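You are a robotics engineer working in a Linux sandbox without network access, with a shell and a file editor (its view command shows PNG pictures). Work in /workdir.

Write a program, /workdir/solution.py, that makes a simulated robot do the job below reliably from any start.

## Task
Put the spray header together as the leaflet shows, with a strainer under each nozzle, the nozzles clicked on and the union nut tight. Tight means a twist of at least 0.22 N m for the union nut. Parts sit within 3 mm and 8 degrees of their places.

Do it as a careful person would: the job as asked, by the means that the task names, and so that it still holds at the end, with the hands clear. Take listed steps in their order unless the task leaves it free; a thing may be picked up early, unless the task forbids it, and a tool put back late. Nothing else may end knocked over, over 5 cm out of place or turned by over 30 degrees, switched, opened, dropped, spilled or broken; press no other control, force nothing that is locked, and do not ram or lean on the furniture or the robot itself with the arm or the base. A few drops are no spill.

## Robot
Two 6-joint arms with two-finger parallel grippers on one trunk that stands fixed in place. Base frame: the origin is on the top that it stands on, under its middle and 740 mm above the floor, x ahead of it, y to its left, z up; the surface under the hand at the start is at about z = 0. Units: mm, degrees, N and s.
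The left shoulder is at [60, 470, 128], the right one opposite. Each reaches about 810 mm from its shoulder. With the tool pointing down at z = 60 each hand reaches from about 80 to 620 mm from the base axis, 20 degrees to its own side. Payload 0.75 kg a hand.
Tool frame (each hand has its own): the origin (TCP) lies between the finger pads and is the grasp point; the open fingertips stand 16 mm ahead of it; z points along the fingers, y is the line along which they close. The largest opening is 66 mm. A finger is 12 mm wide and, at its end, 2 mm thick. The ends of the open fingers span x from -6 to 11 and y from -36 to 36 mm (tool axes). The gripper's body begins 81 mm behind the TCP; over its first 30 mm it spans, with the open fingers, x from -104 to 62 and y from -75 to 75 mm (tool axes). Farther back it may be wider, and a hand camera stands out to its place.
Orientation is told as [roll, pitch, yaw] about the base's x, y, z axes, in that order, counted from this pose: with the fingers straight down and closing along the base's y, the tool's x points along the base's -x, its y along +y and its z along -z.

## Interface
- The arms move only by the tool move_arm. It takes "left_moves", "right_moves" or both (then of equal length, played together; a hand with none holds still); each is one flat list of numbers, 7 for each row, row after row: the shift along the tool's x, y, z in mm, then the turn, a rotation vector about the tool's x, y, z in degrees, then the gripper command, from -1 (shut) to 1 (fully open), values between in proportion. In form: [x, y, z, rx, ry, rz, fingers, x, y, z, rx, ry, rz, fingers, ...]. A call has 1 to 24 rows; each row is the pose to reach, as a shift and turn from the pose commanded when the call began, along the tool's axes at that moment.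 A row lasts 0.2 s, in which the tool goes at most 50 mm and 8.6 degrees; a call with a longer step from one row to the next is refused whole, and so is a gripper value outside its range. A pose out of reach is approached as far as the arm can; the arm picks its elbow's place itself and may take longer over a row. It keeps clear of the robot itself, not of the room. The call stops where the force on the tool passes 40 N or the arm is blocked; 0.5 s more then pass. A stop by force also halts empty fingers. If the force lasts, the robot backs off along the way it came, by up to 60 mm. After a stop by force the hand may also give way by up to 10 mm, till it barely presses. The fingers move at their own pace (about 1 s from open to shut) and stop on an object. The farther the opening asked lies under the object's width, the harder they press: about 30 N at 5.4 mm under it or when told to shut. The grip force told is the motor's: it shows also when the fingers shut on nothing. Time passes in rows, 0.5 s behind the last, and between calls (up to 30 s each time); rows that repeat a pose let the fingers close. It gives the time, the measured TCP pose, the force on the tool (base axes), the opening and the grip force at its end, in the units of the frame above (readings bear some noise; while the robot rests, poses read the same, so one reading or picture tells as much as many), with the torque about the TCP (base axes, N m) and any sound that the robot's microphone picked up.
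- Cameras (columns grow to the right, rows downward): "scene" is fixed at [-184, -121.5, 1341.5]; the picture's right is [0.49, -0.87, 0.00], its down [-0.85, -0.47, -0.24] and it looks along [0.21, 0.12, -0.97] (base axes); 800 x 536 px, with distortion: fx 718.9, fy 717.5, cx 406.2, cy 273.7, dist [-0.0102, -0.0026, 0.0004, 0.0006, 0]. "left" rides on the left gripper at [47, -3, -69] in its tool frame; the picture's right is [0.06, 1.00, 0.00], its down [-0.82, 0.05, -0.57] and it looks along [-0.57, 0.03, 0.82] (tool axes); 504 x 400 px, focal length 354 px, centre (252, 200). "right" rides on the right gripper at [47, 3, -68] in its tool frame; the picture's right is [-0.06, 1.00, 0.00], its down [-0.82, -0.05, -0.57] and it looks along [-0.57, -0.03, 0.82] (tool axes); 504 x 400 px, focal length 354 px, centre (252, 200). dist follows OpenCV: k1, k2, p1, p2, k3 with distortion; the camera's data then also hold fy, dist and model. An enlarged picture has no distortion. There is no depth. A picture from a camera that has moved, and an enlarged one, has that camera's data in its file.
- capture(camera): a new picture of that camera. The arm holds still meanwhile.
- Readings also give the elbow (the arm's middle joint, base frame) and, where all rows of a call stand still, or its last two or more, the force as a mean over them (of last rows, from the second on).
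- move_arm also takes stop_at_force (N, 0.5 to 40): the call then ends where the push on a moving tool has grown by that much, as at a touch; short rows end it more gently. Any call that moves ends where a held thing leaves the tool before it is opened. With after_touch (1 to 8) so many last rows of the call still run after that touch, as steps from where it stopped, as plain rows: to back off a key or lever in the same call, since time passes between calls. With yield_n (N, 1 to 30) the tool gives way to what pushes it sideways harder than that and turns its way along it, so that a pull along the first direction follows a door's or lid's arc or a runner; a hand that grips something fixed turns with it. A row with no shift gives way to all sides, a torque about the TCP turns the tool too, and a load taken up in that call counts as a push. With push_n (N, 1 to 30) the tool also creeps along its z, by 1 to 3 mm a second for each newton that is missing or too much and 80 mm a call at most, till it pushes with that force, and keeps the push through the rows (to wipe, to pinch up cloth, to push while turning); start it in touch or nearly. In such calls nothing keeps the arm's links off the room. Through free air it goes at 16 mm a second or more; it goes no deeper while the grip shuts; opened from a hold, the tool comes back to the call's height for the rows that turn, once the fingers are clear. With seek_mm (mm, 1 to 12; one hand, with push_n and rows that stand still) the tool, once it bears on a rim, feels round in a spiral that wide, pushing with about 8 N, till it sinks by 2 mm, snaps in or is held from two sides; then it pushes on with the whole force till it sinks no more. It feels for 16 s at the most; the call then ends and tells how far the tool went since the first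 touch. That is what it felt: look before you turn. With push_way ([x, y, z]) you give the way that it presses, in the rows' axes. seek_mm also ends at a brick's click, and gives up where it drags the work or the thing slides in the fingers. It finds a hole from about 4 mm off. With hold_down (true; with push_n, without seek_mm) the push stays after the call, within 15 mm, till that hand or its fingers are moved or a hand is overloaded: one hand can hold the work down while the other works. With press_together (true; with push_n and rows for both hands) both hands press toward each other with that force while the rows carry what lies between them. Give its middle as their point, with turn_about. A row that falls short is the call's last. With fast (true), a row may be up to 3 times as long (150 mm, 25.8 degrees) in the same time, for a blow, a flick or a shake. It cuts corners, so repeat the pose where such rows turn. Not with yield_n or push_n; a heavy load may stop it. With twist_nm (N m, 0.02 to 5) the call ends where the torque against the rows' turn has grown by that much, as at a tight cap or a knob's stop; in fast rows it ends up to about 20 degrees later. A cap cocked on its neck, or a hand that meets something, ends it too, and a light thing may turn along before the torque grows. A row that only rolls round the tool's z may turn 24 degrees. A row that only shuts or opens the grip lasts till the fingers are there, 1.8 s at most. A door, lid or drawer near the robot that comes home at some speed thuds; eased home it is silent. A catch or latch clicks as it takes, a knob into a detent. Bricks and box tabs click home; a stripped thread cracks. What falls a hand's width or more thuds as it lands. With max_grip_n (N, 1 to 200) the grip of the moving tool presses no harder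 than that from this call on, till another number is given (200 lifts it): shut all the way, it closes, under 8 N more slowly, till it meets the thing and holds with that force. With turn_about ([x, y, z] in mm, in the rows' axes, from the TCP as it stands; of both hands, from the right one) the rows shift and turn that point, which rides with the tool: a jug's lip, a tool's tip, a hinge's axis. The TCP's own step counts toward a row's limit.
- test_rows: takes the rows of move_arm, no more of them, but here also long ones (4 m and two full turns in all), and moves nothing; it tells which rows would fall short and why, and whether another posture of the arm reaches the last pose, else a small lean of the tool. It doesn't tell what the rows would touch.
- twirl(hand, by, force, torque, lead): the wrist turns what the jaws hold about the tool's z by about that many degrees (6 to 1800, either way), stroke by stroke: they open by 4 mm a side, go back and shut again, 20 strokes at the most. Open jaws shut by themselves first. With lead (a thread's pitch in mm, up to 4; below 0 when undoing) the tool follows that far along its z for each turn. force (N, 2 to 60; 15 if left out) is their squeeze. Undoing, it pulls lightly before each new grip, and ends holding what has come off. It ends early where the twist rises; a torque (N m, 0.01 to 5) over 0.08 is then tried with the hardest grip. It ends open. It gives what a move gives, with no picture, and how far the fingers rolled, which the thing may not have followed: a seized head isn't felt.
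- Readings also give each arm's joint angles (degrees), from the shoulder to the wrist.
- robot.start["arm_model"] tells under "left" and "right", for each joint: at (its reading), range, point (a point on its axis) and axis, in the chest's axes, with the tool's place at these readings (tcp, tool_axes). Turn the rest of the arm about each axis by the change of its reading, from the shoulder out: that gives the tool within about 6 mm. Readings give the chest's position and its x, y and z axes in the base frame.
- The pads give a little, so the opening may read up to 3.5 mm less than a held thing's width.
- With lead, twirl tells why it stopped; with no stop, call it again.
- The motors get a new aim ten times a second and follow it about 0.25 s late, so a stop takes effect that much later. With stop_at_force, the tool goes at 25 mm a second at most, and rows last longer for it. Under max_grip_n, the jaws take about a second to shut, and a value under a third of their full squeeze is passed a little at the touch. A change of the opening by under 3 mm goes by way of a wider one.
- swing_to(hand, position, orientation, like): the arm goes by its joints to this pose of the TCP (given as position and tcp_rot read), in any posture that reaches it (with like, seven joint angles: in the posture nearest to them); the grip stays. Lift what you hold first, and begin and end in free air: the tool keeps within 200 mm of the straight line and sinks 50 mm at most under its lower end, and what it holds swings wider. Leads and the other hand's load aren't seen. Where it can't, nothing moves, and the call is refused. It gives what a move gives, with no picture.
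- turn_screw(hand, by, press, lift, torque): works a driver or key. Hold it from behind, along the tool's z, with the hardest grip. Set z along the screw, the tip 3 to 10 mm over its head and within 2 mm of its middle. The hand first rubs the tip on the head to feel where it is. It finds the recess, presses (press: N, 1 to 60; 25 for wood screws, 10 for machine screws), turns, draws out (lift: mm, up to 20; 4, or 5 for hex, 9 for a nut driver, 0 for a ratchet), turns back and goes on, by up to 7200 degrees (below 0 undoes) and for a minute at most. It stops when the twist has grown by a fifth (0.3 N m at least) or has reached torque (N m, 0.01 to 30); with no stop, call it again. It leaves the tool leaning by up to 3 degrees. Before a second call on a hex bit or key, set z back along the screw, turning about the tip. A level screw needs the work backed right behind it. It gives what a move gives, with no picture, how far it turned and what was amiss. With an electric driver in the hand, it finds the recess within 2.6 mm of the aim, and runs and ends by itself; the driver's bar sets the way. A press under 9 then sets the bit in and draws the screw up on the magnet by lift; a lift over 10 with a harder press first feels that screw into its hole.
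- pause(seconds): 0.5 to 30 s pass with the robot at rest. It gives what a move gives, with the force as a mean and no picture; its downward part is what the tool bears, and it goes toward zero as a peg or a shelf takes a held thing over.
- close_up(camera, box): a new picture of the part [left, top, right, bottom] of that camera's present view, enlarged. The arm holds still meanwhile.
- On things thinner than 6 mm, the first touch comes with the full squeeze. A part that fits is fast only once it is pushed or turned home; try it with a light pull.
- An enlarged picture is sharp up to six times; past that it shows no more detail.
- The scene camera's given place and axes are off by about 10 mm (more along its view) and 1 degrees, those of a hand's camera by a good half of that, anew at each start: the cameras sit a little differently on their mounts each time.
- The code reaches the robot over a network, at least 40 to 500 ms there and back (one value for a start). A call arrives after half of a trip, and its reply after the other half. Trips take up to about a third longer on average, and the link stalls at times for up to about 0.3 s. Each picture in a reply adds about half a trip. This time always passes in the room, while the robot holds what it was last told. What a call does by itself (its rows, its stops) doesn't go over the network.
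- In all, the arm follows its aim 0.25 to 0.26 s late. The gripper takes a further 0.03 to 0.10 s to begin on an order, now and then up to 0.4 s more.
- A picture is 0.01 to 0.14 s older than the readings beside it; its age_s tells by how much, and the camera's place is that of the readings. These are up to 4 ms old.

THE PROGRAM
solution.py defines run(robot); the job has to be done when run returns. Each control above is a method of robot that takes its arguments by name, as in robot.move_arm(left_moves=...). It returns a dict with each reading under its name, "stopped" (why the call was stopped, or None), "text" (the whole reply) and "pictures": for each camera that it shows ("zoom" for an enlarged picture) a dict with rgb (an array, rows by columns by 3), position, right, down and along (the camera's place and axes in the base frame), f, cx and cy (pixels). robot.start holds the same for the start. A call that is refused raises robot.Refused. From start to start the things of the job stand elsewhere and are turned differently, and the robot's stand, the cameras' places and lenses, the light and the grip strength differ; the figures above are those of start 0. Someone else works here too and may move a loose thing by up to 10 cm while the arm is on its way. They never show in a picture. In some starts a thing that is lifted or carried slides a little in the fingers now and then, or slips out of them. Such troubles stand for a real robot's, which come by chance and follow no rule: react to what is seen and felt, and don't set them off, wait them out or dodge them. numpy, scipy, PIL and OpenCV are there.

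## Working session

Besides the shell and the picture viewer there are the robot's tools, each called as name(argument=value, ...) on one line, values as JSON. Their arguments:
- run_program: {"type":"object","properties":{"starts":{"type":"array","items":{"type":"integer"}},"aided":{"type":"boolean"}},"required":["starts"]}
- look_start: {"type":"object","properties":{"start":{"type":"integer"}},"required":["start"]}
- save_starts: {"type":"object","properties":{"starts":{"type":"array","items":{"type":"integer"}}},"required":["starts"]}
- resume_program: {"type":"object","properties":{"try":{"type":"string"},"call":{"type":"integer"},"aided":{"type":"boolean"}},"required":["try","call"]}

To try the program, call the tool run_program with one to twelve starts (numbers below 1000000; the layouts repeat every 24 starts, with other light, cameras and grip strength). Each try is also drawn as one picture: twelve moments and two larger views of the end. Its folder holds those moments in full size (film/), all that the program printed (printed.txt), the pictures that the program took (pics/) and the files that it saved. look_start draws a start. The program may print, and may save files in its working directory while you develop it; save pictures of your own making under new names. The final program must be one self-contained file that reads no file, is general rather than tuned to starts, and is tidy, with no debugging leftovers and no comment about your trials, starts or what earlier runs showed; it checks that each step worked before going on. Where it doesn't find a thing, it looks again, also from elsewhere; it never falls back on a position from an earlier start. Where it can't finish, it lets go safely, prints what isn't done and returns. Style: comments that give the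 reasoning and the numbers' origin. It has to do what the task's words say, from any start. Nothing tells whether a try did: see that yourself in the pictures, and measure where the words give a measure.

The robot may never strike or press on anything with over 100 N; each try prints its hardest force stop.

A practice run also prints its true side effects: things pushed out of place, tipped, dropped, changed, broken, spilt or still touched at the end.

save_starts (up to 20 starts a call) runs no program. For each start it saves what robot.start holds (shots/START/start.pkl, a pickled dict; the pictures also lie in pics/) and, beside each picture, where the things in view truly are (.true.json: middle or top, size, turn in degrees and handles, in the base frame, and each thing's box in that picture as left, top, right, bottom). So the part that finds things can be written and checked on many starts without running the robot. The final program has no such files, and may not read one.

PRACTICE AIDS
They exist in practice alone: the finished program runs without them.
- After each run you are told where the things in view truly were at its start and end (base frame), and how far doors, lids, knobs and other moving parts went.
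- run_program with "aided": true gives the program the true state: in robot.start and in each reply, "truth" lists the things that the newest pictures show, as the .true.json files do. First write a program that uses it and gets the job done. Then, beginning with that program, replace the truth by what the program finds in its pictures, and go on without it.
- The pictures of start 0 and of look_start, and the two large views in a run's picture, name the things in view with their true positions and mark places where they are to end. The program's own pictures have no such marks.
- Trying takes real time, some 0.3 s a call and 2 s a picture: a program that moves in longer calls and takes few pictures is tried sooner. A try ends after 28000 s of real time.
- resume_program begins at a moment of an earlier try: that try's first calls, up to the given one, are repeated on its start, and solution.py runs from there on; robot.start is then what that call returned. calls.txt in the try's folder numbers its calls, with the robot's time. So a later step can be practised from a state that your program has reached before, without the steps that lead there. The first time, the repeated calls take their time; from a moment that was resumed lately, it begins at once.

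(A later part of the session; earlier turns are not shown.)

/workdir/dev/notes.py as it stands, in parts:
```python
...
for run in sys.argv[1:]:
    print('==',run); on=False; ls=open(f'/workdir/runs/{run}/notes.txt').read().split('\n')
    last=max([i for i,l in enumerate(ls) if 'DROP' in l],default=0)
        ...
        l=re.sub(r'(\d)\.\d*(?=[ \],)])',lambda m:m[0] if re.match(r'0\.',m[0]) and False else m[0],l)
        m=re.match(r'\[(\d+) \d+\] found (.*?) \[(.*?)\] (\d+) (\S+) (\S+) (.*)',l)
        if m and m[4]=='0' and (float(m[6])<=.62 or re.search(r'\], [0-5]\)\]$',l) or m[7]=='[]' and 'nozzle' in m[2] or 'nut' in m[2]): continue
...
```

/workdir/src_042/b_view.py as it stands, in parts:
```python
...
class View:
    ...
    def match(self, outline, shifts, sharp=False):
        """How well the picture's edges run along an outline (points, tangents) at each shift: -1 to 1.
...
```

run_program(starts=[12,13,14,15,16,17,18,19,20,21,22,23], aided=true)

```text
start 12: the program ran to its end; ended at 3188 s after 2034 calls; force stops 0; side effects: red nozzle is still touched; picture: runs/043_start12/film.png
truly, at the start (base frame, mm): spray header middle [180.0, 75.0, 20.0], turned -94.0 degrees; jet strainer middle [178.0, 405.0, 16.0], turned 75.0 degrees; jet strainer middle [220.0, 394.0, 16.0], turned 75.0 degrees; jet strainer middle [263.0, 383.0, 16.0], turned 75.0 degrees; jet strainer middle [305.0, 371.0, 16.0], turned 75.0 degrees; jet strainer middle [167.0, 363.0, 16.0], turned 75.0 degrees; jet strainer middle [209.0, 352.0, 16.0], turned 75.0 degrees; jet strainer middle [252.0, 340.0, 16.0], turned 75.0 degrees; jet strainer middle [294.0, 329.0, 16.0], turned 75.0 degrees; flow restrictor middle [294.0, 79.0, 14.0],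 turned 85.0 degrees; sealing washer middle [325.0, 169.0, 4.0], turned 106.0 degrees; hose tail middle [364.0, 61.0, 22.0], turned 115.0 degrees; red nozzle middle [68.0, -88.0, 17.0], turned 85.0 degrees; blue nozzle middle [208.0, -189.0, 17.0], turned 108.0 degrees; blue nozzle middle [144.0, -289.0, 17.0], turned 105.0 degrees; red nozzle middle [215.0, -119.0, 17.0], turned 87.0 degrees
truly, at the end (base frame, mm): spray header middle [179.0, 77.0, 20.0], turned -94.0 degrees; jet strainer middle [129.0, -37.0, 36.0], turned 59.0 degrees; jet strainer middle [230.0, 191.0, 36.0], turned 63.0 degrees; jet strainer middle [212.0, -43.0, 36.0], turned 121.0 degrees; hose tail middle [179.0, 77.0, 69.0], turned 141.0 degrees; red nozzle middle [146.0, 198.0, 41.0], turned 12.0 degrees; blue nozzle middle [216.0, 12.0, 41.0], turned -137.0 degrees; blue nozzle middle [133.0, 18.0, 41.0], turned 121.0 degrees; red nozzle middle [226.0, 195.0, 50.0], turned 92.0 degrees; red nozzle middle [211.0, 171.0, 98.0], turned -174.0 degrees; blue nozzle middle [226.0, 136.0, 41.0], turned 99.0 degrees; blue nozzle middle [142.0, 142.0, 41.0], turned -179.0 degrees; red nozzle middle [278.0, -152.0, 17.0], turned 87.0 degrees; union nut middle [179.0, 77.0, 47.0], turned 89.0 degrees; strainer block middle [220.0, 377.0, 7.0], turned -105.0 degrees; spray header leaflet middle [521.0, 121.0, 133.0], turned -89.0 degrees
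Taking stock, as the flow restrictor is not at [294.  77.].
Taking stock, as dropped.
Taking stock, as dropped.
Taking stock, as the place for the blue nozzle is not where it was.
Taking stock, as dropped.
Taking stock, as the place for the red nozzle is not where it was.
Taking stock, as the place for the red nozzle is not where it was.
Taking stock, as the place for the red nozzle is not where it was.
Taking stock, as the place for the red nozzle is not where it was.
[2034 3188]  [2034 3188] UNDONE stop True ['3 x red nozzle not fitted']

start 13: the program ran to its end; ended at 1290 s after 959 calls; force stops 0; side effects: none; picture: runs/043_start13/film.png
truly, at the start (base frame, mm): spray header middle [171.0, 89.0, 20.0], turned -73.0 degrees; jet strainer middle [111.0, 339.0, 16.0], turned 97.0 degrees; jet strainer middle [154.0, 344.0, 16.0], turned 97.0 degrees; jet strainer middle [198.0, 350.0, 16.0], turned 97.0 degrees; jet strainer middle [242.0, 355.0, 16.0], turned 97.0 degrees; jet strainer middle [116.0, 295.0, 16.0], turned 97.0 degrees; jet strainer middle [160.0, 301.0, 16.0], turned 97.0 degrees; jet strainer middle [203.0, 306.0, 16.0], turned 97.0 degrees; jet strainer middle [247.0, 311.0, 16.0], turned 97.0 degrees; flow restrictor middle [320.0, 216.0, 14.0], turned 80.0 degrees; sealing washer middle [303.0, 146.0, 4.0], turned 101.0 degrees; hose tail middle [340.0, 75.0, 22.0], turned 110.0 degrees; red nozzle middle [126.0, -113.0, 17.0], turned 72.0 degrees; blue nozzle middle [345.0, -119.0, 17.0], turned 84.0 degrees; blue nozzle middle [46.0, -194.0, 17.0], turned 106.0 degrees; red nozzle middle [179.0, -95.0, 17.0], turned 81.0 degrees
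truly, at the end (base frame, mm): spray header middle [171.0, 90.0, 20.0], turned -73.0 degrees; jet strainer middle [246.0, -11.0, 36.0], turned 60.0 degrees; jet strainer middle [166.0, -36.0, 36.0], turned 58.0 degrees; hose tail middle [172.0, 89.0, 69.0], turned 74.0 degrees; red nozzle middle [97.0, 190.0, 41.0], turned 74.0 degrees; blue nozzle middle [193.0, 161.0, 41.0], turned -141.0 degrees; blue nozzle middle [113.0, 137.0, 41.0], turned -66.0 degrees; red nozzle middle [177.0, 215.0, 41.0], turned 127.0 degrees; red nozzle middle [160.0, -166.0, 17.0], turned 92.0 degrees; blue nozzle middle [230.0, 43.0, 41.0], turned 33.0 degrees; blue nozzle middle [149.0, 18.0, 42.0], turned 105.0 degrees; red nozzle middle [246.0, -11.0, 41.0], turned 146.0 degrees; union nut middle [171.0, 90.0, 47.0], turned 156.0 degrees; strainer block middle [171.0, 335.0, 7.0], turned -85.0 degrees; spray header leaflet middle [493.0, 136.0, 133.0], turned -85.0 degrees
Taking stock, as dropped.
Taking stock, as dropped.
Taking stock, as dropped.
[959 1290] U [959 1290] UNDONE stop False ['1 x red nozzle not fitted']

start 14: the program ran to its end; ended at 2383 s after 908 calls; force stops 0; side effects: none; picture: runs/043_start14/film.png
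truly, at the start (base frame, mm): spray header middle [217.0, 68.0, 20.0], turned -82.0 degrees; jet strainer middle [151.0, 346.0, 16.0], turned 117.0 degrees; jet strainer middle [190.0, 366.0, 16.0], turned 117.0 degrees; jet strainer middle [230.0, 385.0, 16.0], turned 117.0 degrees; jet strainer middle [269.0, 405.0, 16.0], turned 117.0 degrees; jet strainer middle [171.0, 306.0, 16.0], turned 117.0 degrees; jet strainer middle [210.0, 326.0, 16.0], turned 117.0 degrees; jet strainer middle [249.0, 346.0, 16.0], turned 117.0 degrees; jet strainer middle [289.0, 366.0, 16.0], turned 117.0 degrees; flow restrictor middle [319.0, 201.0, 14.0], turned 109.0 degrees; sealing washer middle [347.0, 110.0, 4.0], turned 87.0 degrees; hose tail middle [352.0, 46.0, 22.0], turned 77.0 degrees; red nozzle middle [93.0, -80.0, 17.0], turned 75.0 degrees; blue nozzle middle [212.0, -172.0, 17.0], turned 81.0 degrees; blue nozzle middle [71.0, -218.0, 17.0], turned 98.0 degrees; red nozzle middle [150.0, -114.0, 17.0], turned 83.0 degrees
truly, at the end (base frame, mm): spray header middle [217.0, 68.0, 20.0], turned -82.0 degrees; jet strainer middle [151.0, 346.0, 16.0], turned 117.0 degrees; jet strainer middle [190.0, 366.0, 16.0], turned 117.0 degrees; jet strainer middle [171.0, 306.0, 16.0], turned 117.0 degrees; jet strainer middle [210.0, 326.0, 16.0], turned 117.0 degrees; jet strainer middle [249.0, 346.0, 16.0], turned 117.0 degrees; flow restrictor middle [218.0, 68.0, 38.0], turned 132.0 degrees; sealing washer middle [218.0, 69.0, 44.0], turned -108.0 degrees; hose tail middle [268.0, 70.0, 46.0], turned 154.0 degrees; red nozzle middle [93.0, -80.0, 17.0], turned 75.0 degrees; blue nozzle middle [212.0, -172.0, 17.0], turned 81.0 degrees; blue nozzle middle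 [71.0, -218.0, 17.0], turned 98.0 degrees; red nozzle middle [150.0, -114.0, 17.0], turned 83.0 degrees; red nozzle middle [133.0, -205.0, 17.0], turned 59.0 degrees; blue nozzle middle [336.0, -212.0, 17.0], turned 61.0 degrees; blue nozzle middle [321.0, -120.0, 17.0], turned 96.0 degrees
Taking stock, as dropped.
Taking stock, as no hose tail was found.
Taking stock, as no hose tail was found.
Taking stock, as the hose tail is not at [269.  69.].
Taking stock, as no hose tail was found.
[908 2383] U [908 2383] UNDONE stop True ['1 x hose tail not fitted']

start 15: the program ran to its end; ended at 895 s after 475 calls; force stops 0; side effects: none; picture: runs/043_start15/film.png
truly, at the start (base frame, mm): spray header middle [195.0, 66.0, 20.0], turned -67.0 degrees; jet strainer middle [184.0, 387.0, 16.0], turned 71.0 degrees; jet strainer middle [225.0, 372.0, 16.0], turned 71.0 degrees; jet strainer middle [267.0, 358.0, 16.0], turned 71.0 degrees; jet strainer middle [309.0, 344.0, 16.0], turned 71.0 degrees; jet strainer middle [169.0, 345.0, 16.0], turned 71.0 degrees; jet strainer middle [211.0, 331.0, 16.0], turned 71.0 degrees; jet strainer middle [253.0, 316.0, 16.0], turned 71.0 degrees; jet strainer middle [294.0, 302.0, 16.0], turned 71.0 degrees; flow restrictor middle [352.0, 241.0, 14.0], turned 84.0 degrees; sealing washer middle [336.0, 118.0, 4.0], turned 82.0 degrees; hose tail middle [340.0, 46.0, 22.0], turned 72.0 degrees; red nozzle middle [129.0, -131.0, 17.0], turned 98.0 degrees; blue nozzle middle [340.0, -123.0, 17.0], turned 90.0 degrees; blue nozzle middle [193.0, -289.0, 17.0], turned 80.0 degrees; red nozzle middle [213.0, -164.0, 17.0], turned 114.0 degrees
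truly, at the end (base frame, mm): spray header middle [195.0, 66.0, 20.0], turned -67.0 degrees; jet strainer middle [184.0, 387.0, 16.0], turned 71.0 degrees; jet strainer middle [225.0, 372.0, 16.0], turned 71.0 degrees; jet strainer middle [267.0, 358.0, 16.0], turned 71.0 degrees; jet strainer middle [309.0, 344.0, 16.0], turned 71.0 degrees; jet strainer middle [169.0, 345.0, 16.0], turned 71.0 degrees; jet strainer middle [211.0, 331.0, 16.0], turned 71.0 degrees; jet strainer middle [253.0, 316.0, 16.0], turned 71.0 degrees; jet strainer middle [294.0, 302.0, 16.0], turned 71.0 degrees; flow restrictor middle [196.0, 66.0, 38.0], turned 29.0 degrees; sealing washer middle [209.0, 13.0, 4.0], turned -90.0 degrees; hose tail middle [340.0, 46.0, 22.0], turned 72.0 degrees; red nozzle middle [129.0, -131.0, 17.0], turned 98.0 degrees; blue nozzle middle [340.0, -123.0, 17.0], turned 90.0 degrees; blue nozzle middle [193.0, -289.0, 17.0], turned 80.0 degrees; red nozzle middle [213.0, -164.0, 17.0], turned 114.0 degrees
Taking stock, as dropped.
Taking stock, as dropped.
Taking stock, as no washer was found within reach.
Taking stock, as no washer was found within reach.
Taking stock, as no washer was found within reach.
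Taking stock, as no washer was found within reach.
[475 892] UN [475 892] UNDONE stop True ['1 x washer not fitted']

start 16: the program ran to its end; ended at 822 s after 463 calls; force stops 0; side effects: header is still touched; picture: runs/043_start16/film.png
truly, at the start (base frame, mm): spray header middle [217.0, 54.0, 20.0], turned -93.0 degrees; jet strainer middle [93.0, 342.0, 16.0], turned 83.0 degrees; jet strainer middle [137.0, 336.0, 16.0], turned 83.0 degrees; jet strainer middle [180.0, 331.0, 16.0], turned 83.0 degrees; jet strainer middle [224.0, 325.0, 16.0], turned 83.0 degrees; jet strainer middle [87.0, 298.0, 16.0], turned 83.0 degrees; jet strainer middle [131.0, 293.0, 16.0], turned 83.0 degrees; jet strainer middle [175.0, 287.0, 16.0], turned 83.0 degrees; jet strainer middle [218.0, 281.0, 16.0], turned 83.0 degrees; flow restrictor middle [355.0, 208.0, 14.0], turned 103.0 degrees; sealing washer middle [321.0, 155.0, 4.0], turned 87.0 degrees; hose tail middle [343.0, 65.0, 22.0], turned 111.0 degrees; red nozzle middle [115.0, -21.0, 17.0], turned 87.0 degrees; blue nozzle middle [332.0, -160.0, 17.0], turned 109.0 degrees; blue nozzle middle [91.0, -254.0, 17.0], turned 125.0 degrees; red nozzle middle [97.0, -78.0, 17.0], turned 64.0 degrees
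truly, at the end (base frame, mm): spray header middle [216.0, 54.0, 20.0], turned -93.0 degrees; jet strainer middle [93.0, 342.0, 16.0], turned 83.0 degrees; jet strainer middle [137.0, 336.0, 16.0], turned 83.0 degrees; jet strainer middle [180.0, 331.0, 16.0], turned 83.0 degrees; jet strainer middle [224.0, 325.0, 16.0], turned 83.0 degrees; jet strainer middle [87.0, 298.0, 16.0], turned 83.0 degrees; jet strainer middle [131.0, 293.0, 16.0], turned 83.0 degrees; jet strainer middle [175.0, 287.0, 16.0], turned 83.0 degrees; jet strainer middle [218.0, 281.0, 16.0], turned 83.0 degrees; flow restrictor middle [210.0, 170.0, 8.0], turned 152.0 degrees; sealing washer middle [321.0, 155.0, 4.0], turned 87.0 degrees; hose tail middle [343.0, 65.0, 22.0], turned 111.0 degrees; red nozzle middle [115.0, -21.0, 17.0], turned 87.0 degrees; blue nozzle middle [332.0, -160.0, 17.0], turned 109.0 degrees; blue nozzle middle [91.0, -254.0, 17.0], turned 125.0 degrees; red nozzle middle [97.0, -78.0, 17.0], turned 64.0 degrees
Taking stock, as dropped.
Taking stock, as something is in the way beside the flow restrictor.
Taking stock, as something is in the way beside the flow restrictor.
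Taking stock, as something is in the way beside the flow restrictor.
[463 822] UN [463 822] UNDONE stop True ['1 x flow restrictor not fitted']

start 17: the program ran to its end; ended at 2597 s after 1121 calls; force stops 0; side effects: none; picture: runs/043_start17/film.png
truly, at the start (base frame, mm): spray header middle [173.0, 28.0, 20.0], turned -87.0 degrees; jet strainer middle [154.0, 289.0, 16.0], turned 82.0 degrees; jet strainer middle [198.0, 283.0, 16.0], turned 82.0 degrees; jet strainer middle [241.0, 277.0, 16.0], turned 82.0 degrees; jet strainer middle [285.0, 270.0, 16.0], turned 82.0 degrees; jet strainer middle [148.0, 245.0, 16.0], turned 82.0 degrees; jet strainer middle [191.0, 239.0, 16.0], turned 82.0 degrees; jet strainer middle [235.0, 233.0, 16.0], turned 82.0 degrees; jet strainer middle [279.0, 227.0, 16.0], turned 82.0 degrees; flow restrictor middle [373.0, 174.0, 14.0], turned 121.0 degrees; sealing washer middle [361.0, 17.0, 4.0], turned 106.0 degrees; hose tail middle [283.0, 66.0, 22.0], turned 95.0 degrees; red nozzle middle [21.0, -119.0, 17.0], turned 70.0 degrees; blue nozzle middle [342.0, -234.0, 17.0], turned 125.0 degrees; blue nozzle middle [63.0, -203.0, 17.0], turned 86.0 degrees; red nozzle middle [156.0, -161.0, 17.0], turned 81.0 degrees
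truly, at the end (base frame, mm): spray header middle [173.0, 28.0, 20.0], turned -87.0 degrees; jet strainer middle [154.0, 289.0, 16.0], turned 82.0 degrees; jet strainer middle [198.0, 283.0, 16.0], turned 82.0 degrees; jet strainer middle [241.0, 277.0, 16.0], turned 82.0 degrees; jet strainer middle [285.0, 270.0, 16.0], turned 82.0 degrees; jet strainer middle [148.0, 245.0, 16.0], turned 82.0 degrees; jet strainer middle [191.0, 239.0, 16.0], turned 82.0 degrees; jet strainer middle [235.0, 233.0, 16.0], turned 82.0 degrees; jet strainer middle [279.0, 227.0, 16.0], turned 82.0 degrees; flow restrictor middle [173.0, 29.0, 38.0], turned 85.0 degrees; sealing washer middle [173.0, 29.0, 44.0], turned -152.0 degrees; hose tail middle [210.0, 39.0, 46.0], turned 71.0 degrees; red nozzle middle [21.0, -119.0, 17.0], turned 70.0 degrees; blue nozzle middle [342.0, -234.0, 17.0], turned 125.0 degrees; blue nozzle middle [63.0, -203.0, 17.0], turned 86.0 degrees; red nozzle middle [156.0, -161.0, 17.0], turned 81.0 degrees
Taking stock, as dropped.
Taking stock, as something is in the way beside the flow restrictor.
Taking stock, as dropped.
Taking stock, as the hose tail is not at [214.  34.].
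Taking stock, as the hose tail is not at [214.  34.].
Taking stock, as the hose tail is not at [207.  40.].
Taking stock, as the hose tail is not at [214.  34.].
[1121 2596]  [1121 2596] UNDONE stop True ['1 x hose tail not fitted']

start 18: the program ran to its end; ended at 2685 s after 1574 calls; force stops 0; side effects: blue nozzle is still touched; picture: runs/043_start18/film.png
truly, at the start (base frame, mm): spray header middle [231.0, 115.0, 20.0], turned -85.0 degrees; jet strainer middle [155.0, 375.0, 16.0], turned 82.0 degrees; jet strainer middle [198.0, 369.0, 16.0], turned 82.0 degrees; jet strainer middle [242.0, 363.0, 16.0], turned 82.0 degrees; jet strainer middle [285.0, 357.0, 16.0], turned 82.0 degrees; jet strainer middle [149.0, 332.0, 16.0], turned 82.0 degrees; jet strainer middle [192.0, 326.0, 16.0], turned 82.0 degrees; jet strainer middle [236.0, 320.0, 16.0], turned 82.0 degrees; jet strainer middle [279.0, 314.0, 16.0], turned 82.0 degrees; flow restrictor middle [358.0, 242.0, 14.0], turned 82.0 degrees; sealing washer middle [337.0, 161.0, 4.0], turned 79.0 degrees; hose tail middle [360.0, 66.0, 22.0], turned 84.0 degrees; red nozzle middle [88.0, -76.0, 17.0], turned 94.0 degrees; blue nozzle middle [157.0, -104.0, 17.0], turned 114.0 degrees; blue nozzle middle [156.0, -229.0, 17.0], turned 74.0 degrees; red nozzle middle [94.0, -13.0, 17.0], turned 105.0 degrees
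truly, at the end (base frame, mm): spray header middle [231.0, 117.0, 20.0], turned -85.0 degrees; jet strainer middle [261.0, 238.0, 36.0], turned 77.0 degrees; jet strainer middle [278.0, 59.0, 36.0], turned 49.0 degrees; jet strainer middle [178.0, 231.0, 36.0], turned 65.0 degrees; jet strainer middle [194.0, 51.0, 36.0], turned 50.0 degrees; jet strainer middle [200.0, -4.0, 36.0], turned 44.0 degrees; hose tail middle [230.0, 117.0, 69.0], turned 135.0 degrees; red nozzle middle [88.0, -76.0, 17.0], turned 94.0 degrees; blue nozzle middle [267.0, 183.0, 41.0], turned 140.0 degrees; blue nozzle middle [256.0, 38.0, 99.0], turned 169.0 degrees; red nozzle middle [94.0, -13.0, 17.0], turned 105.0 degrees; red nozzle middle [79.0, -170.0, 17.0], turned 99.0 degrees; blue nozzle middle [276.0, 67.0, 49.0], turned 54.0 degrees; blue nozzle middle [183.0, 175.0, 41.0], turned 28.0 degrees; red nozzle middle [282.0, -74.0, 17.0], turned 84.0 degrees; union nut middle [231.0, 117.0, 47.0], turned -154.0 degrees
Taking stock, as dropped.
Taking stock, as the left hand came too close to the robot.
Taking stock, as dropped.
Taking stock, as the place for the blue nozzle is not where it was.
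Taking stock, as the place for the blue nozzle is not where it was.
Taking stock, as the place for the blue nozzle is not where it was.
Taking stock, as the place for the blue nozzle is not where it was.
[1574 2685]  [1574 2685] UNDONE stop True ['2 x blue nozzle not fitted']

start 19: the program ran to its end; ended at 863 s after 478 calls; force stops 0; side effects: none; picture: runs/043_start19/film.png
truly, at the start (base frame, mm): spray header middle [175.0, 100.0, 20.0], turned -92.0 degrees; jet strainer middle [97.0, 352.0, 16.0], turned 97.0 degrees; jet strainer middle [141.0, 358.0, 16.0], turned 97.0 degrees; jet strainer middle [185.0, 363.0, 16.0], turned 97.0 degrees; jet strainer middle [228.0, 368.0, 16.0], turned 97.0 degrees; jet strainer middle [103.0, 309.0, 16.0], turned 97.0 degrees; jet strainer middle [146.0, 314.0, 16.0], turned 97.0 degrees; jet strainer middle [190.0, 319.0, 16.0], turned 97.0 degrees; jet strainer middle [234.0, 325.0, 16.0], turned 97.0 degrees; flow restrictor middle [269.0, 154.0, 14.0], turned 89.0 degrees; sealing washer middle [324.0, 157.0, 4.0], turned 109.0 degrees; hose tail middle [352.0, 61.0, 22.0], turned 64.0 degrees; red nozzle middle [128.0, -113.0, 17.0], turned 117.0 degrees; blue nozzle middle [214.0, -173.0, 17.0], turned 96.0 degrees; blue nozzle middle [27.0, -198.0, 17.0], turned 78.0 degrees; red nozzle middle [332.0, -98.0, 17.0], turned 121.0 degrees
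truly, at the end (base frame, mm): spray header middle [175.0, 100.0, 20.0], turned -92.0 degrees; jet strainer middle [97.0, 352.0, 16.0], turned 97.0 degrees; jet strainer middle [141.0, 358.0, 16.0], turned 97.0 degrees; jet strainer middle [185.0, 363.0, 16.0], turned 97.0 degrees; jet strainer middle [228.0, 368.0, 16.0], turned 97.0 degrees; jet strainer middle [103.0, 309.0, 16.0], turned 97.0 degrees; jet strainer middle [146.0, 314.0, 16.0], turned 97.0 degrees; jet strainer middle [190.0, 319.0, 16.0], turned 97.0 degrees; jet strainer middle [234.0, 325.0, 16.0], turned 97.0 degrees; flow restrictor middle [83.0, -57.0, 8.0], turned 134.0 degrees; sealing washer middle [324.0, 157.0, 4.0], turned 109.0 degrees; hose tail middle [358.0, 68.0, 22.0], turned 57.0 degrees; red nozzle middle [128.0, -113.0, 17.0], turned 117.0 degrees; blue nozzle middle [214.0, -173.0, 17.0], turned 96.0 degrees; blue nozzle middle [27.0, -198.0, 17.0], turned 78.0 degrees; red nozzle middle [332.0, -98.0, 17.0], turned 121.0 degrees
Taking stock, as the flow restrictor is not at [268. 153.].
Taking stock, as dropped.
Taking stock, as the left hand was stopped: stopped in row 8 (left hand): the held thing left the tool; the commanded pose is now the measured one.
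Taking stock, as the right hand came too close to the robot.
[478 862] UN [478 862] UNDONE stop True ['1 x flow restrictor not fitted']

start 20: the program ran to its end; ended at 1340 s after 627 calls; force stops 0; side effects: none; picture: runs/043_start20/film.png
truly, at the start (base frame, mm): spray header middle [172.0, 54.0, 20.0], turned -93.0 degrees; jet strainer middle [99.0, 352.0, 16.0], turned 56.0 degrees; jet strainer middle [135.0, 328.0, 16.0], turned 56.0 degrees; jet strainer middle [172.0, 303.0, 16.0], turned 56.0 degrees; jet strainer middle [209.0, 279.0, 16.0], turned 56.0 degrees; jet strainer middle [74.0, 316.0, 16.0], turned 56.0 degrees; jet strainer middle [111.0, 291.0, 16.0], turned 56.0 degrees; jet strainer middle [147.0, 267.0, 16.0], turned 56.0 degrees; jet strainer middle [184.0, 242.0, 16.0], turned 56.0 degrees; flow restrictor middle [323.0, 250.0, 14.0], turned 99.0 degrees; sealing washer middle [347.0, 119.0, 4.0], turned 86.0 degrees; hose tail middle [272.0, 113.0, 22.0], turned 85.0 degrees; red nozzle middle [101.0, -141.0, 17.0], turned 118.0 degrees; blue nozzle middle [224.0, -184.0, 17.0], turned 63.0 degrees; blue nozzle middle [74.0, -216.0, 17.0], turned 93.0 degrees; red nozzle middle [183.0, -128.0, 17.0], turned 97.0 degrees
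truly, at the end (base frame, mm): spray header middle [172.0, 54.0, 20.0], turned -93.0 degrees; jet strainer middle [99.0, 352.0, 16.0], turned 56.0 degrees; jet strainer middle [135.0, 328.0, 16.0], turned 56.0 degrees; jet strainer middle [172.0, 303.0, 16.0], turned 56.0 degrees; jet strainer middle [74.0, 316.0, 16.0], turned 56.0 degrees; jet strainer middle [111.0, 291.0, 16.0], turned 56.0 degrees; jet strainer middle [147.0, 267.0, 16.0], turned 56.0 degrees; flow restrictor middle [172.0, 54.0, 38.0], turned 110.0 degrees; sealing washer middle [172.0, 55.0, 44.0], turned 167.0 degrees; hose tail middle [362.0, 52.0, 13.0], turned -85.0 degrees; red nozzle middle [101.0, -141.0, 17.0], turned 118.0 degrees; blue nozzle middle [224.0, -184.0, 17.0], turned 63.0 degrees; blue nozzle middle [74.0, -216.0, 17.0], turned 93.0 degrees; red nozzle middle [183.0, -128.0, 17.0], turned 97.0 degrees; red nozzle middle [156.0, -193.0, 17.0], turned 76.0 degrees; blue nozzle middle [178.0, -280.0, 17.0], turned 99.0 degrees
Taking stock, as dropped.
Taking stock, as the hose tail is not at [115.  63.].
Taking stock, as the hose tail is not at [115.  55.].
Taking stock, as the hose tail is not at [115.  55.].
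Taking stock, as the hose tail is not at [115.  56.].
[627 1340] U [627 1340] UNDONE stop True ['1 x hose tail not fitted']

start 21: the program ran to its end; ended at 2184 s after 920 calls; force stops 0; side effects: none; picture: runs/043_start21/film.png
truly, at the start (base frame, mm): spray header middle [221.0, 100.0, 20.0], turned -90.0 degrees; jet strainer middle [200.0, 396.0, 16.0], turned 73.0 degrees; jet strainer middle [242.0, 383.0, 16.0], turned 73.0 degrees; jet strainer middle [284.0, 370.0, 16.0], turned 73.0 degrees; jet strainer middle [326.0, 357.0, 16.0], turned 73.0 degrees; jet strainer middle [187.0, 354.0, 16.0], turned 73.0 degrees; jet strainer middle [229.0, 341.0, 16.0], turned 73.0 degrees; jet strainer middle [271.0, 328.0, 16.0], turned 73.0 degrees; jet strainer middle [313.0, 315.0, 16.0], turned 73.0 degrees; flow restrictor middle [367.0, 173.0, 14.0], turned 87.0 degrees; sealing washer middle [389.0, 72.0, 4.0], turned 92.0 degrees; hose tail middle [329.0, 48.0, 22.0], turned 114.0 degrees; red nozzle middle [109.0, -110.0, 17.0], turned 74.0 degrees; blue nozzle middle [84.0, -184.0, 17.0], turned 81.0 degrees; blue nozzle middle [280.0, -283.0, 17.0], turned 78.0 degrees; red nozzle middle [190.0, -119.0, 17.0], turned 122.0 degrees
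truly, at the end (base frame, mm): spray header middle [221.0, 100.0, 20.0], turned -90.0 degrees; jet strainer middle [200.0, 396.0, 16.0], turned 73.0 degrees; jet strainer middle [242.0, 383.0, 16.0], turned 73.0 degrees; jet strainer middle [284.0, 370.0, 16.0], turned 73.0 degrees; jet strainer middle [326.0, 357.0, 16.0], turned 73.0 degrees; jet strainer middle [187.0, 354.0, 16.0], turned 73.0 degrees; jet strainer middle [229.0, 341.0, 16.0], turned 73.0 degrees; jet strainer middle [271.0, 328.0, 16.0], turned 73.0 degrees; jet strainer middle [313.0, 315.0, 16.0], turned 73.0 degrees; flow restrictor middle [221.0, 100.0, 38.0], turned -86.0 degrees; sealing washer middle [221.0, 100.0, 44.0], turned -166.0 degrees; hose tail middle [269.0, 93.0, 46.0], turned 102.0 degrees; red nozzle middle [109.0, -110.0, 17.0], turned 74.0 degrees; blue nozzle middle [84.0, -184.0, 17.0], turned 81.0 degrees; blue nozzle middle [280.0, -283.0, 17.0], turned 78.0 degrees; red nozzle middle [190.0, -119.0, 17.0], turned 122.0 degrees
Taking stock, as the flow restrictor is not at [371. 177.].
Taking stock, as dropped.
Taking stock, as dropped.
Taking stock, as the hose tail is not at [274.  92.].
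Taking stock, as the hose tail is not at [274.  92.].
Taking stock, as no hose tail was found.
Taking stock, as no hose tail was found.
[920 2183] U [920 2183] UNDONE stop True ['1 x hose tail not fitted']

start 22: the program ran to its end; ended at 2580 s after 1525 calls; force stops 0; side effects: none; picture: runs/043_start22/film.png
truly, at the start (base frame, mm): spray header middle [163.0, 87.0, 20.0], turned -90.0 degrees; jet strainer middle [169.0, 396.0, 16.0], turned 72.0 degrees; jet strainer middle [210.0, 382.0, 16.0], turned 72.0 degrees; jet strainer middle [252.0, 368.0, 16.0], turned 72.0 degrees; jet strainer middle [294.0, 354.0, 16.0], turned 72.0 degrees; jet strainer middle [155.0, 354.0, 16.0], turned 72.0 degrees; jet strainer middle [197.0, 340.0, 16.0], turned 72.0 degrees; jet strainer middle [238.0, 326.0, 16.0], turned 72.0 degrees; jet strainer middle [280.0, 313.0, 16.0], turned 72.0 degrees; flow restrictor middle [360.0, 196.0, 14.0], turned 107.0 degrees; sealing washer middle [262.0, 149.0, 4.0], turned 109.0 degrees; hose tail middle [273.0, -17.0, 22.0], turned 126.0 degrees; red nozzle middle [54.0, -110.0, 17.0], turned 100.0 degrees; blue nozzle middle [148.0, -94.0, 17.0], turned 90.0 degrees; blue nozzle middle [112.0, -232.0, 17.0], turned 66.0 degrees; red nozzle middle [330.0, -36.0, 17.0], turned 65.0 degrees
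truly, at the end (base frame, mm): spray header middle [163.0, 88.0, 20.0], turned -90.0 degrees; jet strainer middle [121.0, -30.0, 36.0], turned 23.0 degrees; hose tail middle [163.0, 88.0, 69.0], turned 117.0 degrees; red nozzle middle [205.0, 206.0, 41.0], turned -172.0 degrees; blue nozzle middle [205.0, 150.0, 41.0], turned 104.0 degrees; blue nozzle middle [121.0, 150.0, 41.0], turned 74.0 degrees; red nozzle middle [121.0, -28.0, 49.0], turned -79.0 degrees; red nozzle middle [205.0, -30.0, 41.0], turned 124.0 degrees; blue nozzle middle [121.0, 25.0, 41.0], turned 111.0 degrees; blue nozzle middle [205.0, 26.0, 41.0], turned 96.0 degrees; red nozzle middle [121.0, 206.0, 41.0], turned 147.0 degrees; union nut middle [163.0, 88.0, 47.0], turned 28.0 degrees; strainer block middle [215.0, 362.0, 7.0], turned -110.0 degrees; spout tube middle [310.0, 595.0, 68.0], turned 0.0 degrees; plunger knob middle [290.0, 515.0, 12.0], turned 90.0 degrees; portion collar middle [220.0, 515.0, 5.0], turned 90.0 degrees
Taking stock, as dropped.
Taking stock, as dropped.
Taking stock, as dropped.
[1525 2580]  [1525 2580] UNDONE stop False ['red nozzle not clicked on']

start 23: the program ran to its end; ended at 2907 s after 1787 calls; force stops 0; side effects: none; picture: runs/043_start23/film.png
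truly, at the start (base frame, mm): spray header middle [198.0, 109.0, 20.0], turned -86.0 degrees; jet strainer middle [238.0, 355.0, 16.0], turned 110.0 degrees; jet strainer middle [279.0, 370.0, 16.0], turned 110.0 degrees; jet strainer middle [321.0, 384.0, 16.0], turned 110.0 degrees; jet strainer middle [362.0, 399.0, 16.0], turned 110.0 degrees; jet strainer middle [253.0, 313.0, 16.0], turned 110.0 degrees; jet strainer middle [294.0, 328.0, 16.0], turned 110.0 degrees; jet strainer middle [335.0, 343.0, 16.0], turned 110.0 degrees; jet strainer middle [377.0, 358.0, 16.0], turned 110.0 degrees; flow restrictor middle [382.0, 137.0, 14.0], turned 67.0 degrees; sealing washer middle [307.0, 126.0, 4.0], turned 96.0 degrees; hose tail middle [342.0, 69.0, 22.0], turned 82.0 degrees; red nozzle middle [154.0, -106.0, 17.0], turned 100.0 degrees; blue nozzle middle [225.0, -195.0, 17.0], turned 86.0 degrees; blue nozzle middle [127.0, -255.0, 17.0], turned 80.0 degrees; red nozzle middle [307.0, -55.0, 17.0], turned 104.0 degrees
truly, at the end (base frame, mm): spray header middle [196.0, 111.0, 20.0], turned -86.0 degrees; hose tail middle [196.0, 111.0, 69.0], turned 97.0 degrees; red nozzle middle [229.0, 232.0, 41.0], turned 125.0 degrees; blue nozzle middle [242.0, 51.0, 42.0], turned 95.0 degrees; blue nozzle middle [159.0, 47.0, 41.0], turned 72.0 degrees; red nozzle middle [163.0, -9.0, 41.0], turned 54.0 degrees; red nozzle middle [146.0, 226.0, 41.0], turned 90.0 degrees; blue nozzle middle [233.0, 176.0, 41.0], turned 53.0 degrees; blue nozzle middle [150.0, 170.0, 41.0], turned 41.0 degrees; red nozzle middle [247.0, -3.0, 42.0], turned 83.0 degrees; union nut middle [196.0, 111.0, 47.0], turned 80.0 degrees; strainer block middle [289.0, 367.0, 7.0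], turned -70.0 degrees; spout tube middle [310.0, 595.0, 68.0], turned 0.0 degrees; plunger knob middle [290.0, 515.0, 12.0], turned 90.0 degrees; portion collar middle [220.0, 515.0, 5.0], turned 90.0 degrees; portion collar middle [160.0, 515.0, 5.0], turned 90.0 degrees
Taking stock, as dropped.
Taking stock, as dropped.
Taking stock, as dropped.
Taking stock, as something is in the way beside the red nozzle.
Taking stock, as something is in the way beside the red nozzle.
Taking stock, as no red nozzle was found within reach.
The spray header is assembled.
[1787 2907]  [1787 2907] UNDONE []
```

```bash
cd /workdir; export OMP_NUM_THREADS=1 OPENBLAS_NUM_THREADS=1; cat > dev/drops.py <<'E'
import re,sys,glob
for run in sys.argv[1:]:
    ls=open(f'{run}/notes.txt').read().split('\n'); print('==',run[5:])
    for i,l in enumerate(ls):
        if 'DROP' in l or 'TROUBLE' in l or 'UNDONE' in l:
            l=re.sub(r'^\[(\d+) \d+\]',r'\1',l)
            l=re.sub(r'\[[-\d. ,]+\]',lambda m:'['+' '.join('%.0f'%float(x) for x in m[0][1:-1].replace(',',' ').split()[:3])+']',l)
            l=l.replace('array','').replace("'",'').replace('flow restrictor','restr').replace('jet strainer','str').replace(' nozzle','').replace('hose ','').replace('TROUBLE','T')
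            print(l[:140])
E
python3 dev/drops.py runs/043_start1[2-9] runs/043_start2[0-3] | grep -v "T dropped"; cat dev/pics.py
```

```text
== 043_start12
91 T the restr is not at [294 77] []
148 DROP restr [281 94 127]
814 DROP blue [210 -187 123]
935 T the place for the blue is not where it was [(restr, [179 77 38], 180, [24 52], 73.0), (blue, [50 -255 14], 90, [-4 31], 128.0)]
1278 DROP red [227 193 97]
1477 T the place for the red is not where it was [(restr, [179 77 38], 180, [24 52], 73.0), (red, [226 195 50], 17, [29 72], 92.0)]
1665 T the place for the red is not where it was [(restr, [179 77 38], 180, [24 52], 73.0), (red, [226 195 50], 17, [29 72], 92.0)]
1850 T the place for the red is not where it was [(restr, [179 77 38], 180, [24 52], 73.0), (red, [226 195 50], 17, [29 72], 92.0)]
2034 T the place for the red is not where it was [(restr, [179 77 38], 180, [24 52], 73.0), (red, [226 195 50], 17, [29 72], 92.0)]
2034 UNDONE stop True [3 x red not fitted]
== 043_start13
153 DROP tail [252 83 125]
724 DROP blue [216 -62 125]
894 DROP red [249 -121 122]
959 UNDONE stop False [1 x red not fitted]
== 043_start14
154 DROP tail [270 73 123]
351 T no tail was found []
544 T no tail was found []
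712 T the tail is not at [269 69] []
908 T no tail was found []
908 UNDONE stop True [1 x tail not fitted]
== 043_start15
97 DROP restr [326 242 124]
283 DROP washer [196 31 124]
333 T no washer was found within reach [(sealing washer, [209 13 4], 180, [0 8], -90.0)]
381 T no washer was found within reach [(sealing washer, [209 13 4], 180, [0 8], -90.0)]
428 T no washer was found within reach [(sealing washer, [209 13 4], 180, [0 8], -90.0)]
475 T no washer was found within reach [(sealing washer, [209 13 4], 180, [0 8], -90.0)]
475 UNDONE stop True [1 x washer not fitted]
== 043_start16
97 DROP restr [277 158 124]
222 T something is in the way beside the restr [(restr, [210 170 8], 90, [-1 17], 152.0)]
342 T something is in the way beside the restr [(restr, [210 170 8], 90, [-1 17], 152.0)]
463 T something is in the way beside the restr [(restr, [210 170 8], 90, [-1 17], 152.0)]
463 UNDONE stop True [1 x restr not fitted]
== 043_start17
97 DROP restr [181 13 88]
275 T something is in the way beside the restr [(restr, [319 -37 8], 90, [-2 18], 0.0)]
527 DROP tail [213 37 106]
685 T the tail is not at [214 34] [(restr, [173 29 38], 180, [24 52], 85.0)]
839 T the tail is not at [214 34] [(restr, [173 29 38], 180, [24 52], 85.0)]
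967 T the tail is not at [207 40] [(restr, [173 29 38], 180, [24 52], 85.0)]
1121 T the tail is not at [214 34] [(restr, [173 29 38], 180, [24 52], 85.0)]
1121 UNDONE stop True [1 x tail not fitted]
== 043_start18
146 DROP tail [298 66 124]
559 T the left hand came too close to the robot []
931 DROP blue [282 62 89]
1081 T the place for the blue is not where it was []
1243 T the place for the blue is not where it was []
1411 T the place for the blue is not where it was []
1574 T the place for the blue is not where it was []
1574 UNDONE stop True [2 x blue not fitted]
== 043_start19
88 T the restr is not at [268 153] []
143 DROP restr [197 86 123]
284 T the left hand was stopped: stopped in row 8 (left hand): the held thing left the tool; the commanded pose is now the measured one [(re
478 T the right hand came too close to the robot [(restr, [83 -57 8], 90, [-3 19], 134.0)]
478 UNDONE stop True [1 x restr not fitted]
== 043_start20
144 DROP tail [271 117 89]
267 T the tail is not at [115 63] [(tail, [362 52 13], 96, [-10 36], -85.0)]
386 T the tail is not at [115 55] [(tail, [362 52 13], 96, [-10 36], -85.0)]
506 T the tail is not at [115 55] [(tail, [362 52 13], 96, [-10 36], -85.0)]
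627 T the tail is not at [115 56] [(tail, [362 52 13], 96, [-10 36], -85.0)]
627 UNDONE stop True [1 x tail not fitted]
== 043_start21
85 T the restr is not at [371 177] []
142 DROP restr [277 210 120]
257 DROP tail [273 94 125]
400 T the tail is not at [274 92] []
543 T the tail is not at [274 92] []
729 T no tail was found []
920 T no tail was found []
920 UNDONE stop True [1 x tail not fitted]
== 043_start22
96 DROP restr [171 71 125]
767 DROP strainer [213 261 125]
1120 DROP red [236 135 126]
1525 UNDONE stop False [red not clicked on]
== 043_start23
88 DROP restr [227 102 119]
380 DROP union nut [362 -2 124]
918 DROP red [289 -36 127]
1186 T something is in the way beside the red [(red, [277 60 17], 180, [0 33], -78.0)]
1324 T something is in the way beside the red [(red, [277 60 17], 180, [0 33], -78.0)]
1441 T no red was found within reach [(red, [277 60 17], 180, [0 33], -78.0)]
1787 UNDONE []
import sys; sys.path[:0]=['/workdir']; from lg import LOG
# pics.py run lo hi [cols] : the program's pictures between two calls
exec(open('/workdir/dev/off.py').read())
def pics(run,lo,hi):
    L=LOG(run); out=[]
    for nm,k,o in L[1:]:
        if lo<=o['n']<=hi and o['pictures']: out.append((f"{run[-3:]}:{o['n']}",cv2.imdecode(list(o['pictures'].values())[0]['rgb'],1)[:,:,::-1].copy()))
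    return out
if __name__=='__main__':
    a=sys.argv[1:]; P=[]
    while a: P+=pics(a[0],int(a[1]),int(a[2])); a=a[3:]
    montage([p[1] for p in P],'tmp/m.png',min(len(P),4 if len(P)<13 else 6),1 if len(P)<13 else .66,[p[0] for p in P])
```

```bash
cd /workdir; export OMP_NUM_THREADS=1 OPENBLAS_NUM_THREADS=1; cat > dev/nn.py <<'E'
# nn.py run lo hi : compact notes
import re,sys
a=sys.argv[1:]
while a:
    run,lo,hi=a[0],int(a[1]),int(a[2]); a=a[3:]; print('==',run)
    for l in open(f'/workdir/runs/{run}/notes.txt'):
        m=re.match(r'\[(\d+) \d+\]',l)
        if not m or not lo<=int(m[1])<=hi or 'inspect' in l: continue
        m=re.match(r'\[(\d+) \d+\] found (.*?) \[(.*?)\] (\d+) (\S+) (\S+) (.*)',l)
        if m and (m[4]=='0' and float(m[3].split()[2])<23 or float(m[6])<.5 and not re.search(r'\], (\d\d+), ',l)): continue
        l=re.sub(r'^\[(\d+) \d+\]',r'\1',l.rstrip())
        l=re.sub(r'\[[-\d. ,]+\]',lambda m:'['+' '.join('%.0f'%float(x) for x in m[0][1:-1].replace(',',' ').split())+']',l)
        l=l.replace('array','').replace("'",'').replace('flow restrictor','restr').replace('jet strainer','str').replace(' nozzle','').replace('hose ','')
        print(l[:130])
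E
python3 dev/nn.py 043_start16 97 463 043_start19 143 478 043_start20 144 390 043_start23 918 1600 | cut -c1-130 | grep -v "WANTED \[\]"
```

```text
== 043_start16
97 DROP restr [277 158 124 -1 0 -135]
99 TROUBLE dropped [(restr, [210 170 8], 90, [-1 17], 152.0)]
206 found restr [215 167 8] 90 60 1.03 [(restr, [210 170 8], 90)]
215 pick restr left 90 [215 167 4 0 33 -30] 0.92 [-1 1 0] EndGrip 0
222   felt 10.16 [(restr, [210 170 8], 90, [-1 17], 152.0)]
222 TROUBLE something is in the way beside the restr [(restr, [210 170 8], 90, [-1 17], 152.0)]
326 found restr [215 167 8] 90 60 1.0 [(restr, [210 170 8], 90)]
335 pick restr left 90 [215 167 4 0 33 -30] 0.89 [-0 1 0] EndGrip 0
342   felt 10.47 [(restr, [210 170 8], 90, [-1 17], 152.0)]
342 TROUBLE something is in the way beside the restr [(restr, [210 170 8], 90, [-1 17], 152.0)]
447 found restr [215 167 8] 90 60 1.0 [(restr, [210 170 8], 90)]
456 pick restr left 90 [215 167 4 0 33 -30] 0.87 [-0 0 0] EndGrip 0
463   felt 10.79 [(restr, [210 170 8], 90, [-1 17], 152.0)]
463 TROUBLE something is in the way beside the restr [(restr, [210 170 8], 90, [-1 17], 152.0)]
463 UNDONE stop True [1 x restr not fitted]
== 043_start19
143 DROP restr [197 86 123 0 0 -60]
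145 TROUBLE dropped [(restr, [381 57 8], 90, [-1 17], -104.0)]
266 found restr [381 56 8] 90 -12 0.71 [(restr, [381 57 8], 90)]
272 pick restr left 110 [384 55 5 0 20 -192] 0.78 [-1 2 0] Grip 0
280   felt -2.07 [(tail, [352 61 22], 0, [0 43], 64.0)]
281   grip 14.9 [0 -1 -2 0 -0]
284 TROUBLE the left hand was stopped: stopped in row 8 (left hand): the held thing left the tool; the commanded pose is now the m
405 found restr [383 -5 8] 90 22 0.94 [(restr, [383 -3 8], 90)]
413 pick restr right 110 [385 -4 5 0 20 202] 0.86 [-1 1 0] Grip 0
421   felt -3.68 [(restr, [383 -3 8], 90, [-3 19], -68.0)]
422   grip 14.1 [-0 -2 -4 0 -0]
428 put [60 120 0] [59 121 1 0 20 -45] 0.5
434 put [60 160 0] [59 161 1 0 20 -45] 0.5
439 put [280 120 0] [280 122 1 0 20 -90] 0.5
449 put [80 80 0] [79 81 1 0 20 -45] 0.5
457 put [80 -60 0] [79 -61 1 0 20 45] 0
469   stands 2.66 0.93 [81 -59 8] 90 225 [(restr, [83 -57 8], 90, [-3 19], 134.0)]
476 pick restr right 40 [82 -58 6 0 -50 45] 1.09 [-0 3 0] Grip 0
478 TROUBLE the right hand came too close to the robot [(restr, [83 -57 8], 90, [-3 19], 134.0)]
478 UNDONE stop True [1 x restr not fitted]
== 043_start20
144 DROP tail [271 117 89 0 0 -29]
146 TROUBLE dropped [(tail, [362 52 13], 96, [-10 36], -85.0)]
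259 found tail [94 66 37] 96 172 0.63 []
267 pick tail left 110 [91 66 34 0 14 -8] 0.41 [-1 2 0] Grip 4
267 TROUBLE the tail is not at [115 63] [(tail, [362 52 13], 96, [-10 36], -85.0)]
378 found tail [94 58 37] 96 172 0.64 []
386 pick tail left 90 [94 58 32 0 20 82] 0.48 [0 2 0] EndGrip 4
386 TROUBLE the tail is not at [115 55] [(tail, [362 52 13], 96, [-10 36], -85.0)]
== 043_start23
918 DROP red [289 -36 127 0 -0 -65]
920 TROUBLE dropped [(red, [277 60 17], 180, [0 33], -78.0)]
1030 found red [283 64 17] 151 67 0.77 [(red, [277 60 17], 180)]
1033 pick red left -12 [158 -108 12 0 -12 -80] 0.86 [1 -2 0] Grip 0
1037   grip 26.6 [-1 1 -4 0 0]
1039 fit 6 0 [233 231 32 0 -12 -54] 0.84 [-1 1 0]
1040   held [0 0 8] -12 0.78 [1 1 1 1 1] [0 0 -2 1]
1043   over [-1 1 27 0 0] [(red, [229 233 66], 1, [50 83], 126.0)]
1047   seat 8.62 False [(red, [230 232 49], 1, [32 65], 125.0)]
1050   fitted 0.8 [(red, [230 232 49], 1, [32 65], 125.0)]
1052 click 6 left 0 [233 230 57 0 0 -54] 0.84 [(red, [230 232 49], 1, [32 65], 125.0)]
1062   pressed [-0 -1 1] 9.7 True [(red, [230 232 41], 1, [24 57], 125.0)]
1063   clicked [(red, [229 232 41], 1, [24 57], 125.0)]
1065 pick red left -22 [152 -178 12 0 -22 -82] 0.85 [1 -4 0] Grip 0
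1069   grip 25.3 [1 1 -2 0 1]
1072 fit 7 0 [149 224 34 0 -22 -70] 0.85 [-1 -1 0]
1073   held [3 -0 10] -22 0.78 [1 1 1 1 0] [2 -0 -5 2]
1078   over [-0 0 26 -0 0] [(red, [229 232 41], 0, [24 57], 125.0)]
1082   seat 8.34 False [(red, [229 232 41], 0, [24 57], 125.0)]
1085   fitted 0.77 [(red, [229 232 41], 0, [24 57], 125.0)]
1087 click 7 left 0 [150 223 57 0 0 -70] 0.84 [(red, [229 232 41], 0, [24 57], 125.0)]
1096   pressed [-0 0 1] 13.6 True [(red, [229 232 41], 0, [24 57], 125.0)]
1097   clicked [(red, [229 232 41], 0, [24 57], 125.0)]
1100 pick red right 0 [324 -146 12 0 0 66] 0.87 [-1 -0 0] Grip 0
1106   grip 25.8 [0 -0 -0 -0 -0]
1108 fit 0 0 [252 -6 36 0 0 68] 0.94 [-0 -0 0]
1109   held [-0 0 12] 0 0.81 [1 1 1 1 1] [-0 -0 -1 1]
1114   over [-0 -3 25 -0 0] [(blue, [243 52 42], 1, [25 59], 95.0)]
1117   seat 7.36 False [(blue, [243 52 42], 1, [25 59], 95.0)]
1120   fitted 0.85 [(blue, [243 52 42], 1, [25 59], 95.0)]
1122 click 0 right 0 [252 -6 57 0 0 68] 0.83 [(blue, [243 52 42], 1, [25 59], 95.0)]
1132   pressed [0 -1 2] 17.4 True [(blue, [243 52 42], 1, [25 59], 95.0)]
1133   clicked [(blue, [243 52 42], 1, [25 59], 95.0)]
1182 pick red left 125 [283 64 13 0 -26 -113] 0.6 [-2 -6 0] Grip 4
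1186   felt 13.93 [(red, [277 60 17], 180, [0 33], -78.0)]
1186 TROUBLE something is in the way beside the red [(red, [277 60 17], 180, [0 33], -78.0)]
1300 found red [283 64 17] 151 67 0.79 [(red, [277 60 17], 180)]
1314 pick red left 125 [283 64 13 0 -26 -113] 0.62 [-2 -6 0] Grip 0
1324   felt 10.36 [(red, [277 60 17], 180, [0 33], -78.0)]
1324 TROUBLE something is in the way beside the red [(red, [277 60 17], 180, [0 33], -78.0)]
1441 found red [282 65 17] 151 78 0.79 [(red, [277 60 17], 180)]
1441 TROUBLE no red was found within reach [(red, [277 60 17], 180, [0 33], -78.0)]
1554 found red [285 64 17] 151 57 0.79 [(red, [277 60 17], 180)]
1561 pick red left 110 [284 63 13 0 -41 -123] 0.61 [-3 -5 0] Grip 0
1566   felt -3.64 [(red, [277 60 17], 180, [0 33], -78.0)]
1567   grip 26.8 [-3 1 -6 -0 0]
1572 put [100 -60 0] [95 -65 7 0 20 45] 0.5
1578 put [160 -100 0] [155 -105 7 0 20 45] 0.5
1587 put [200 -100 0] [207 -100 7 0 20 -180] 0
```

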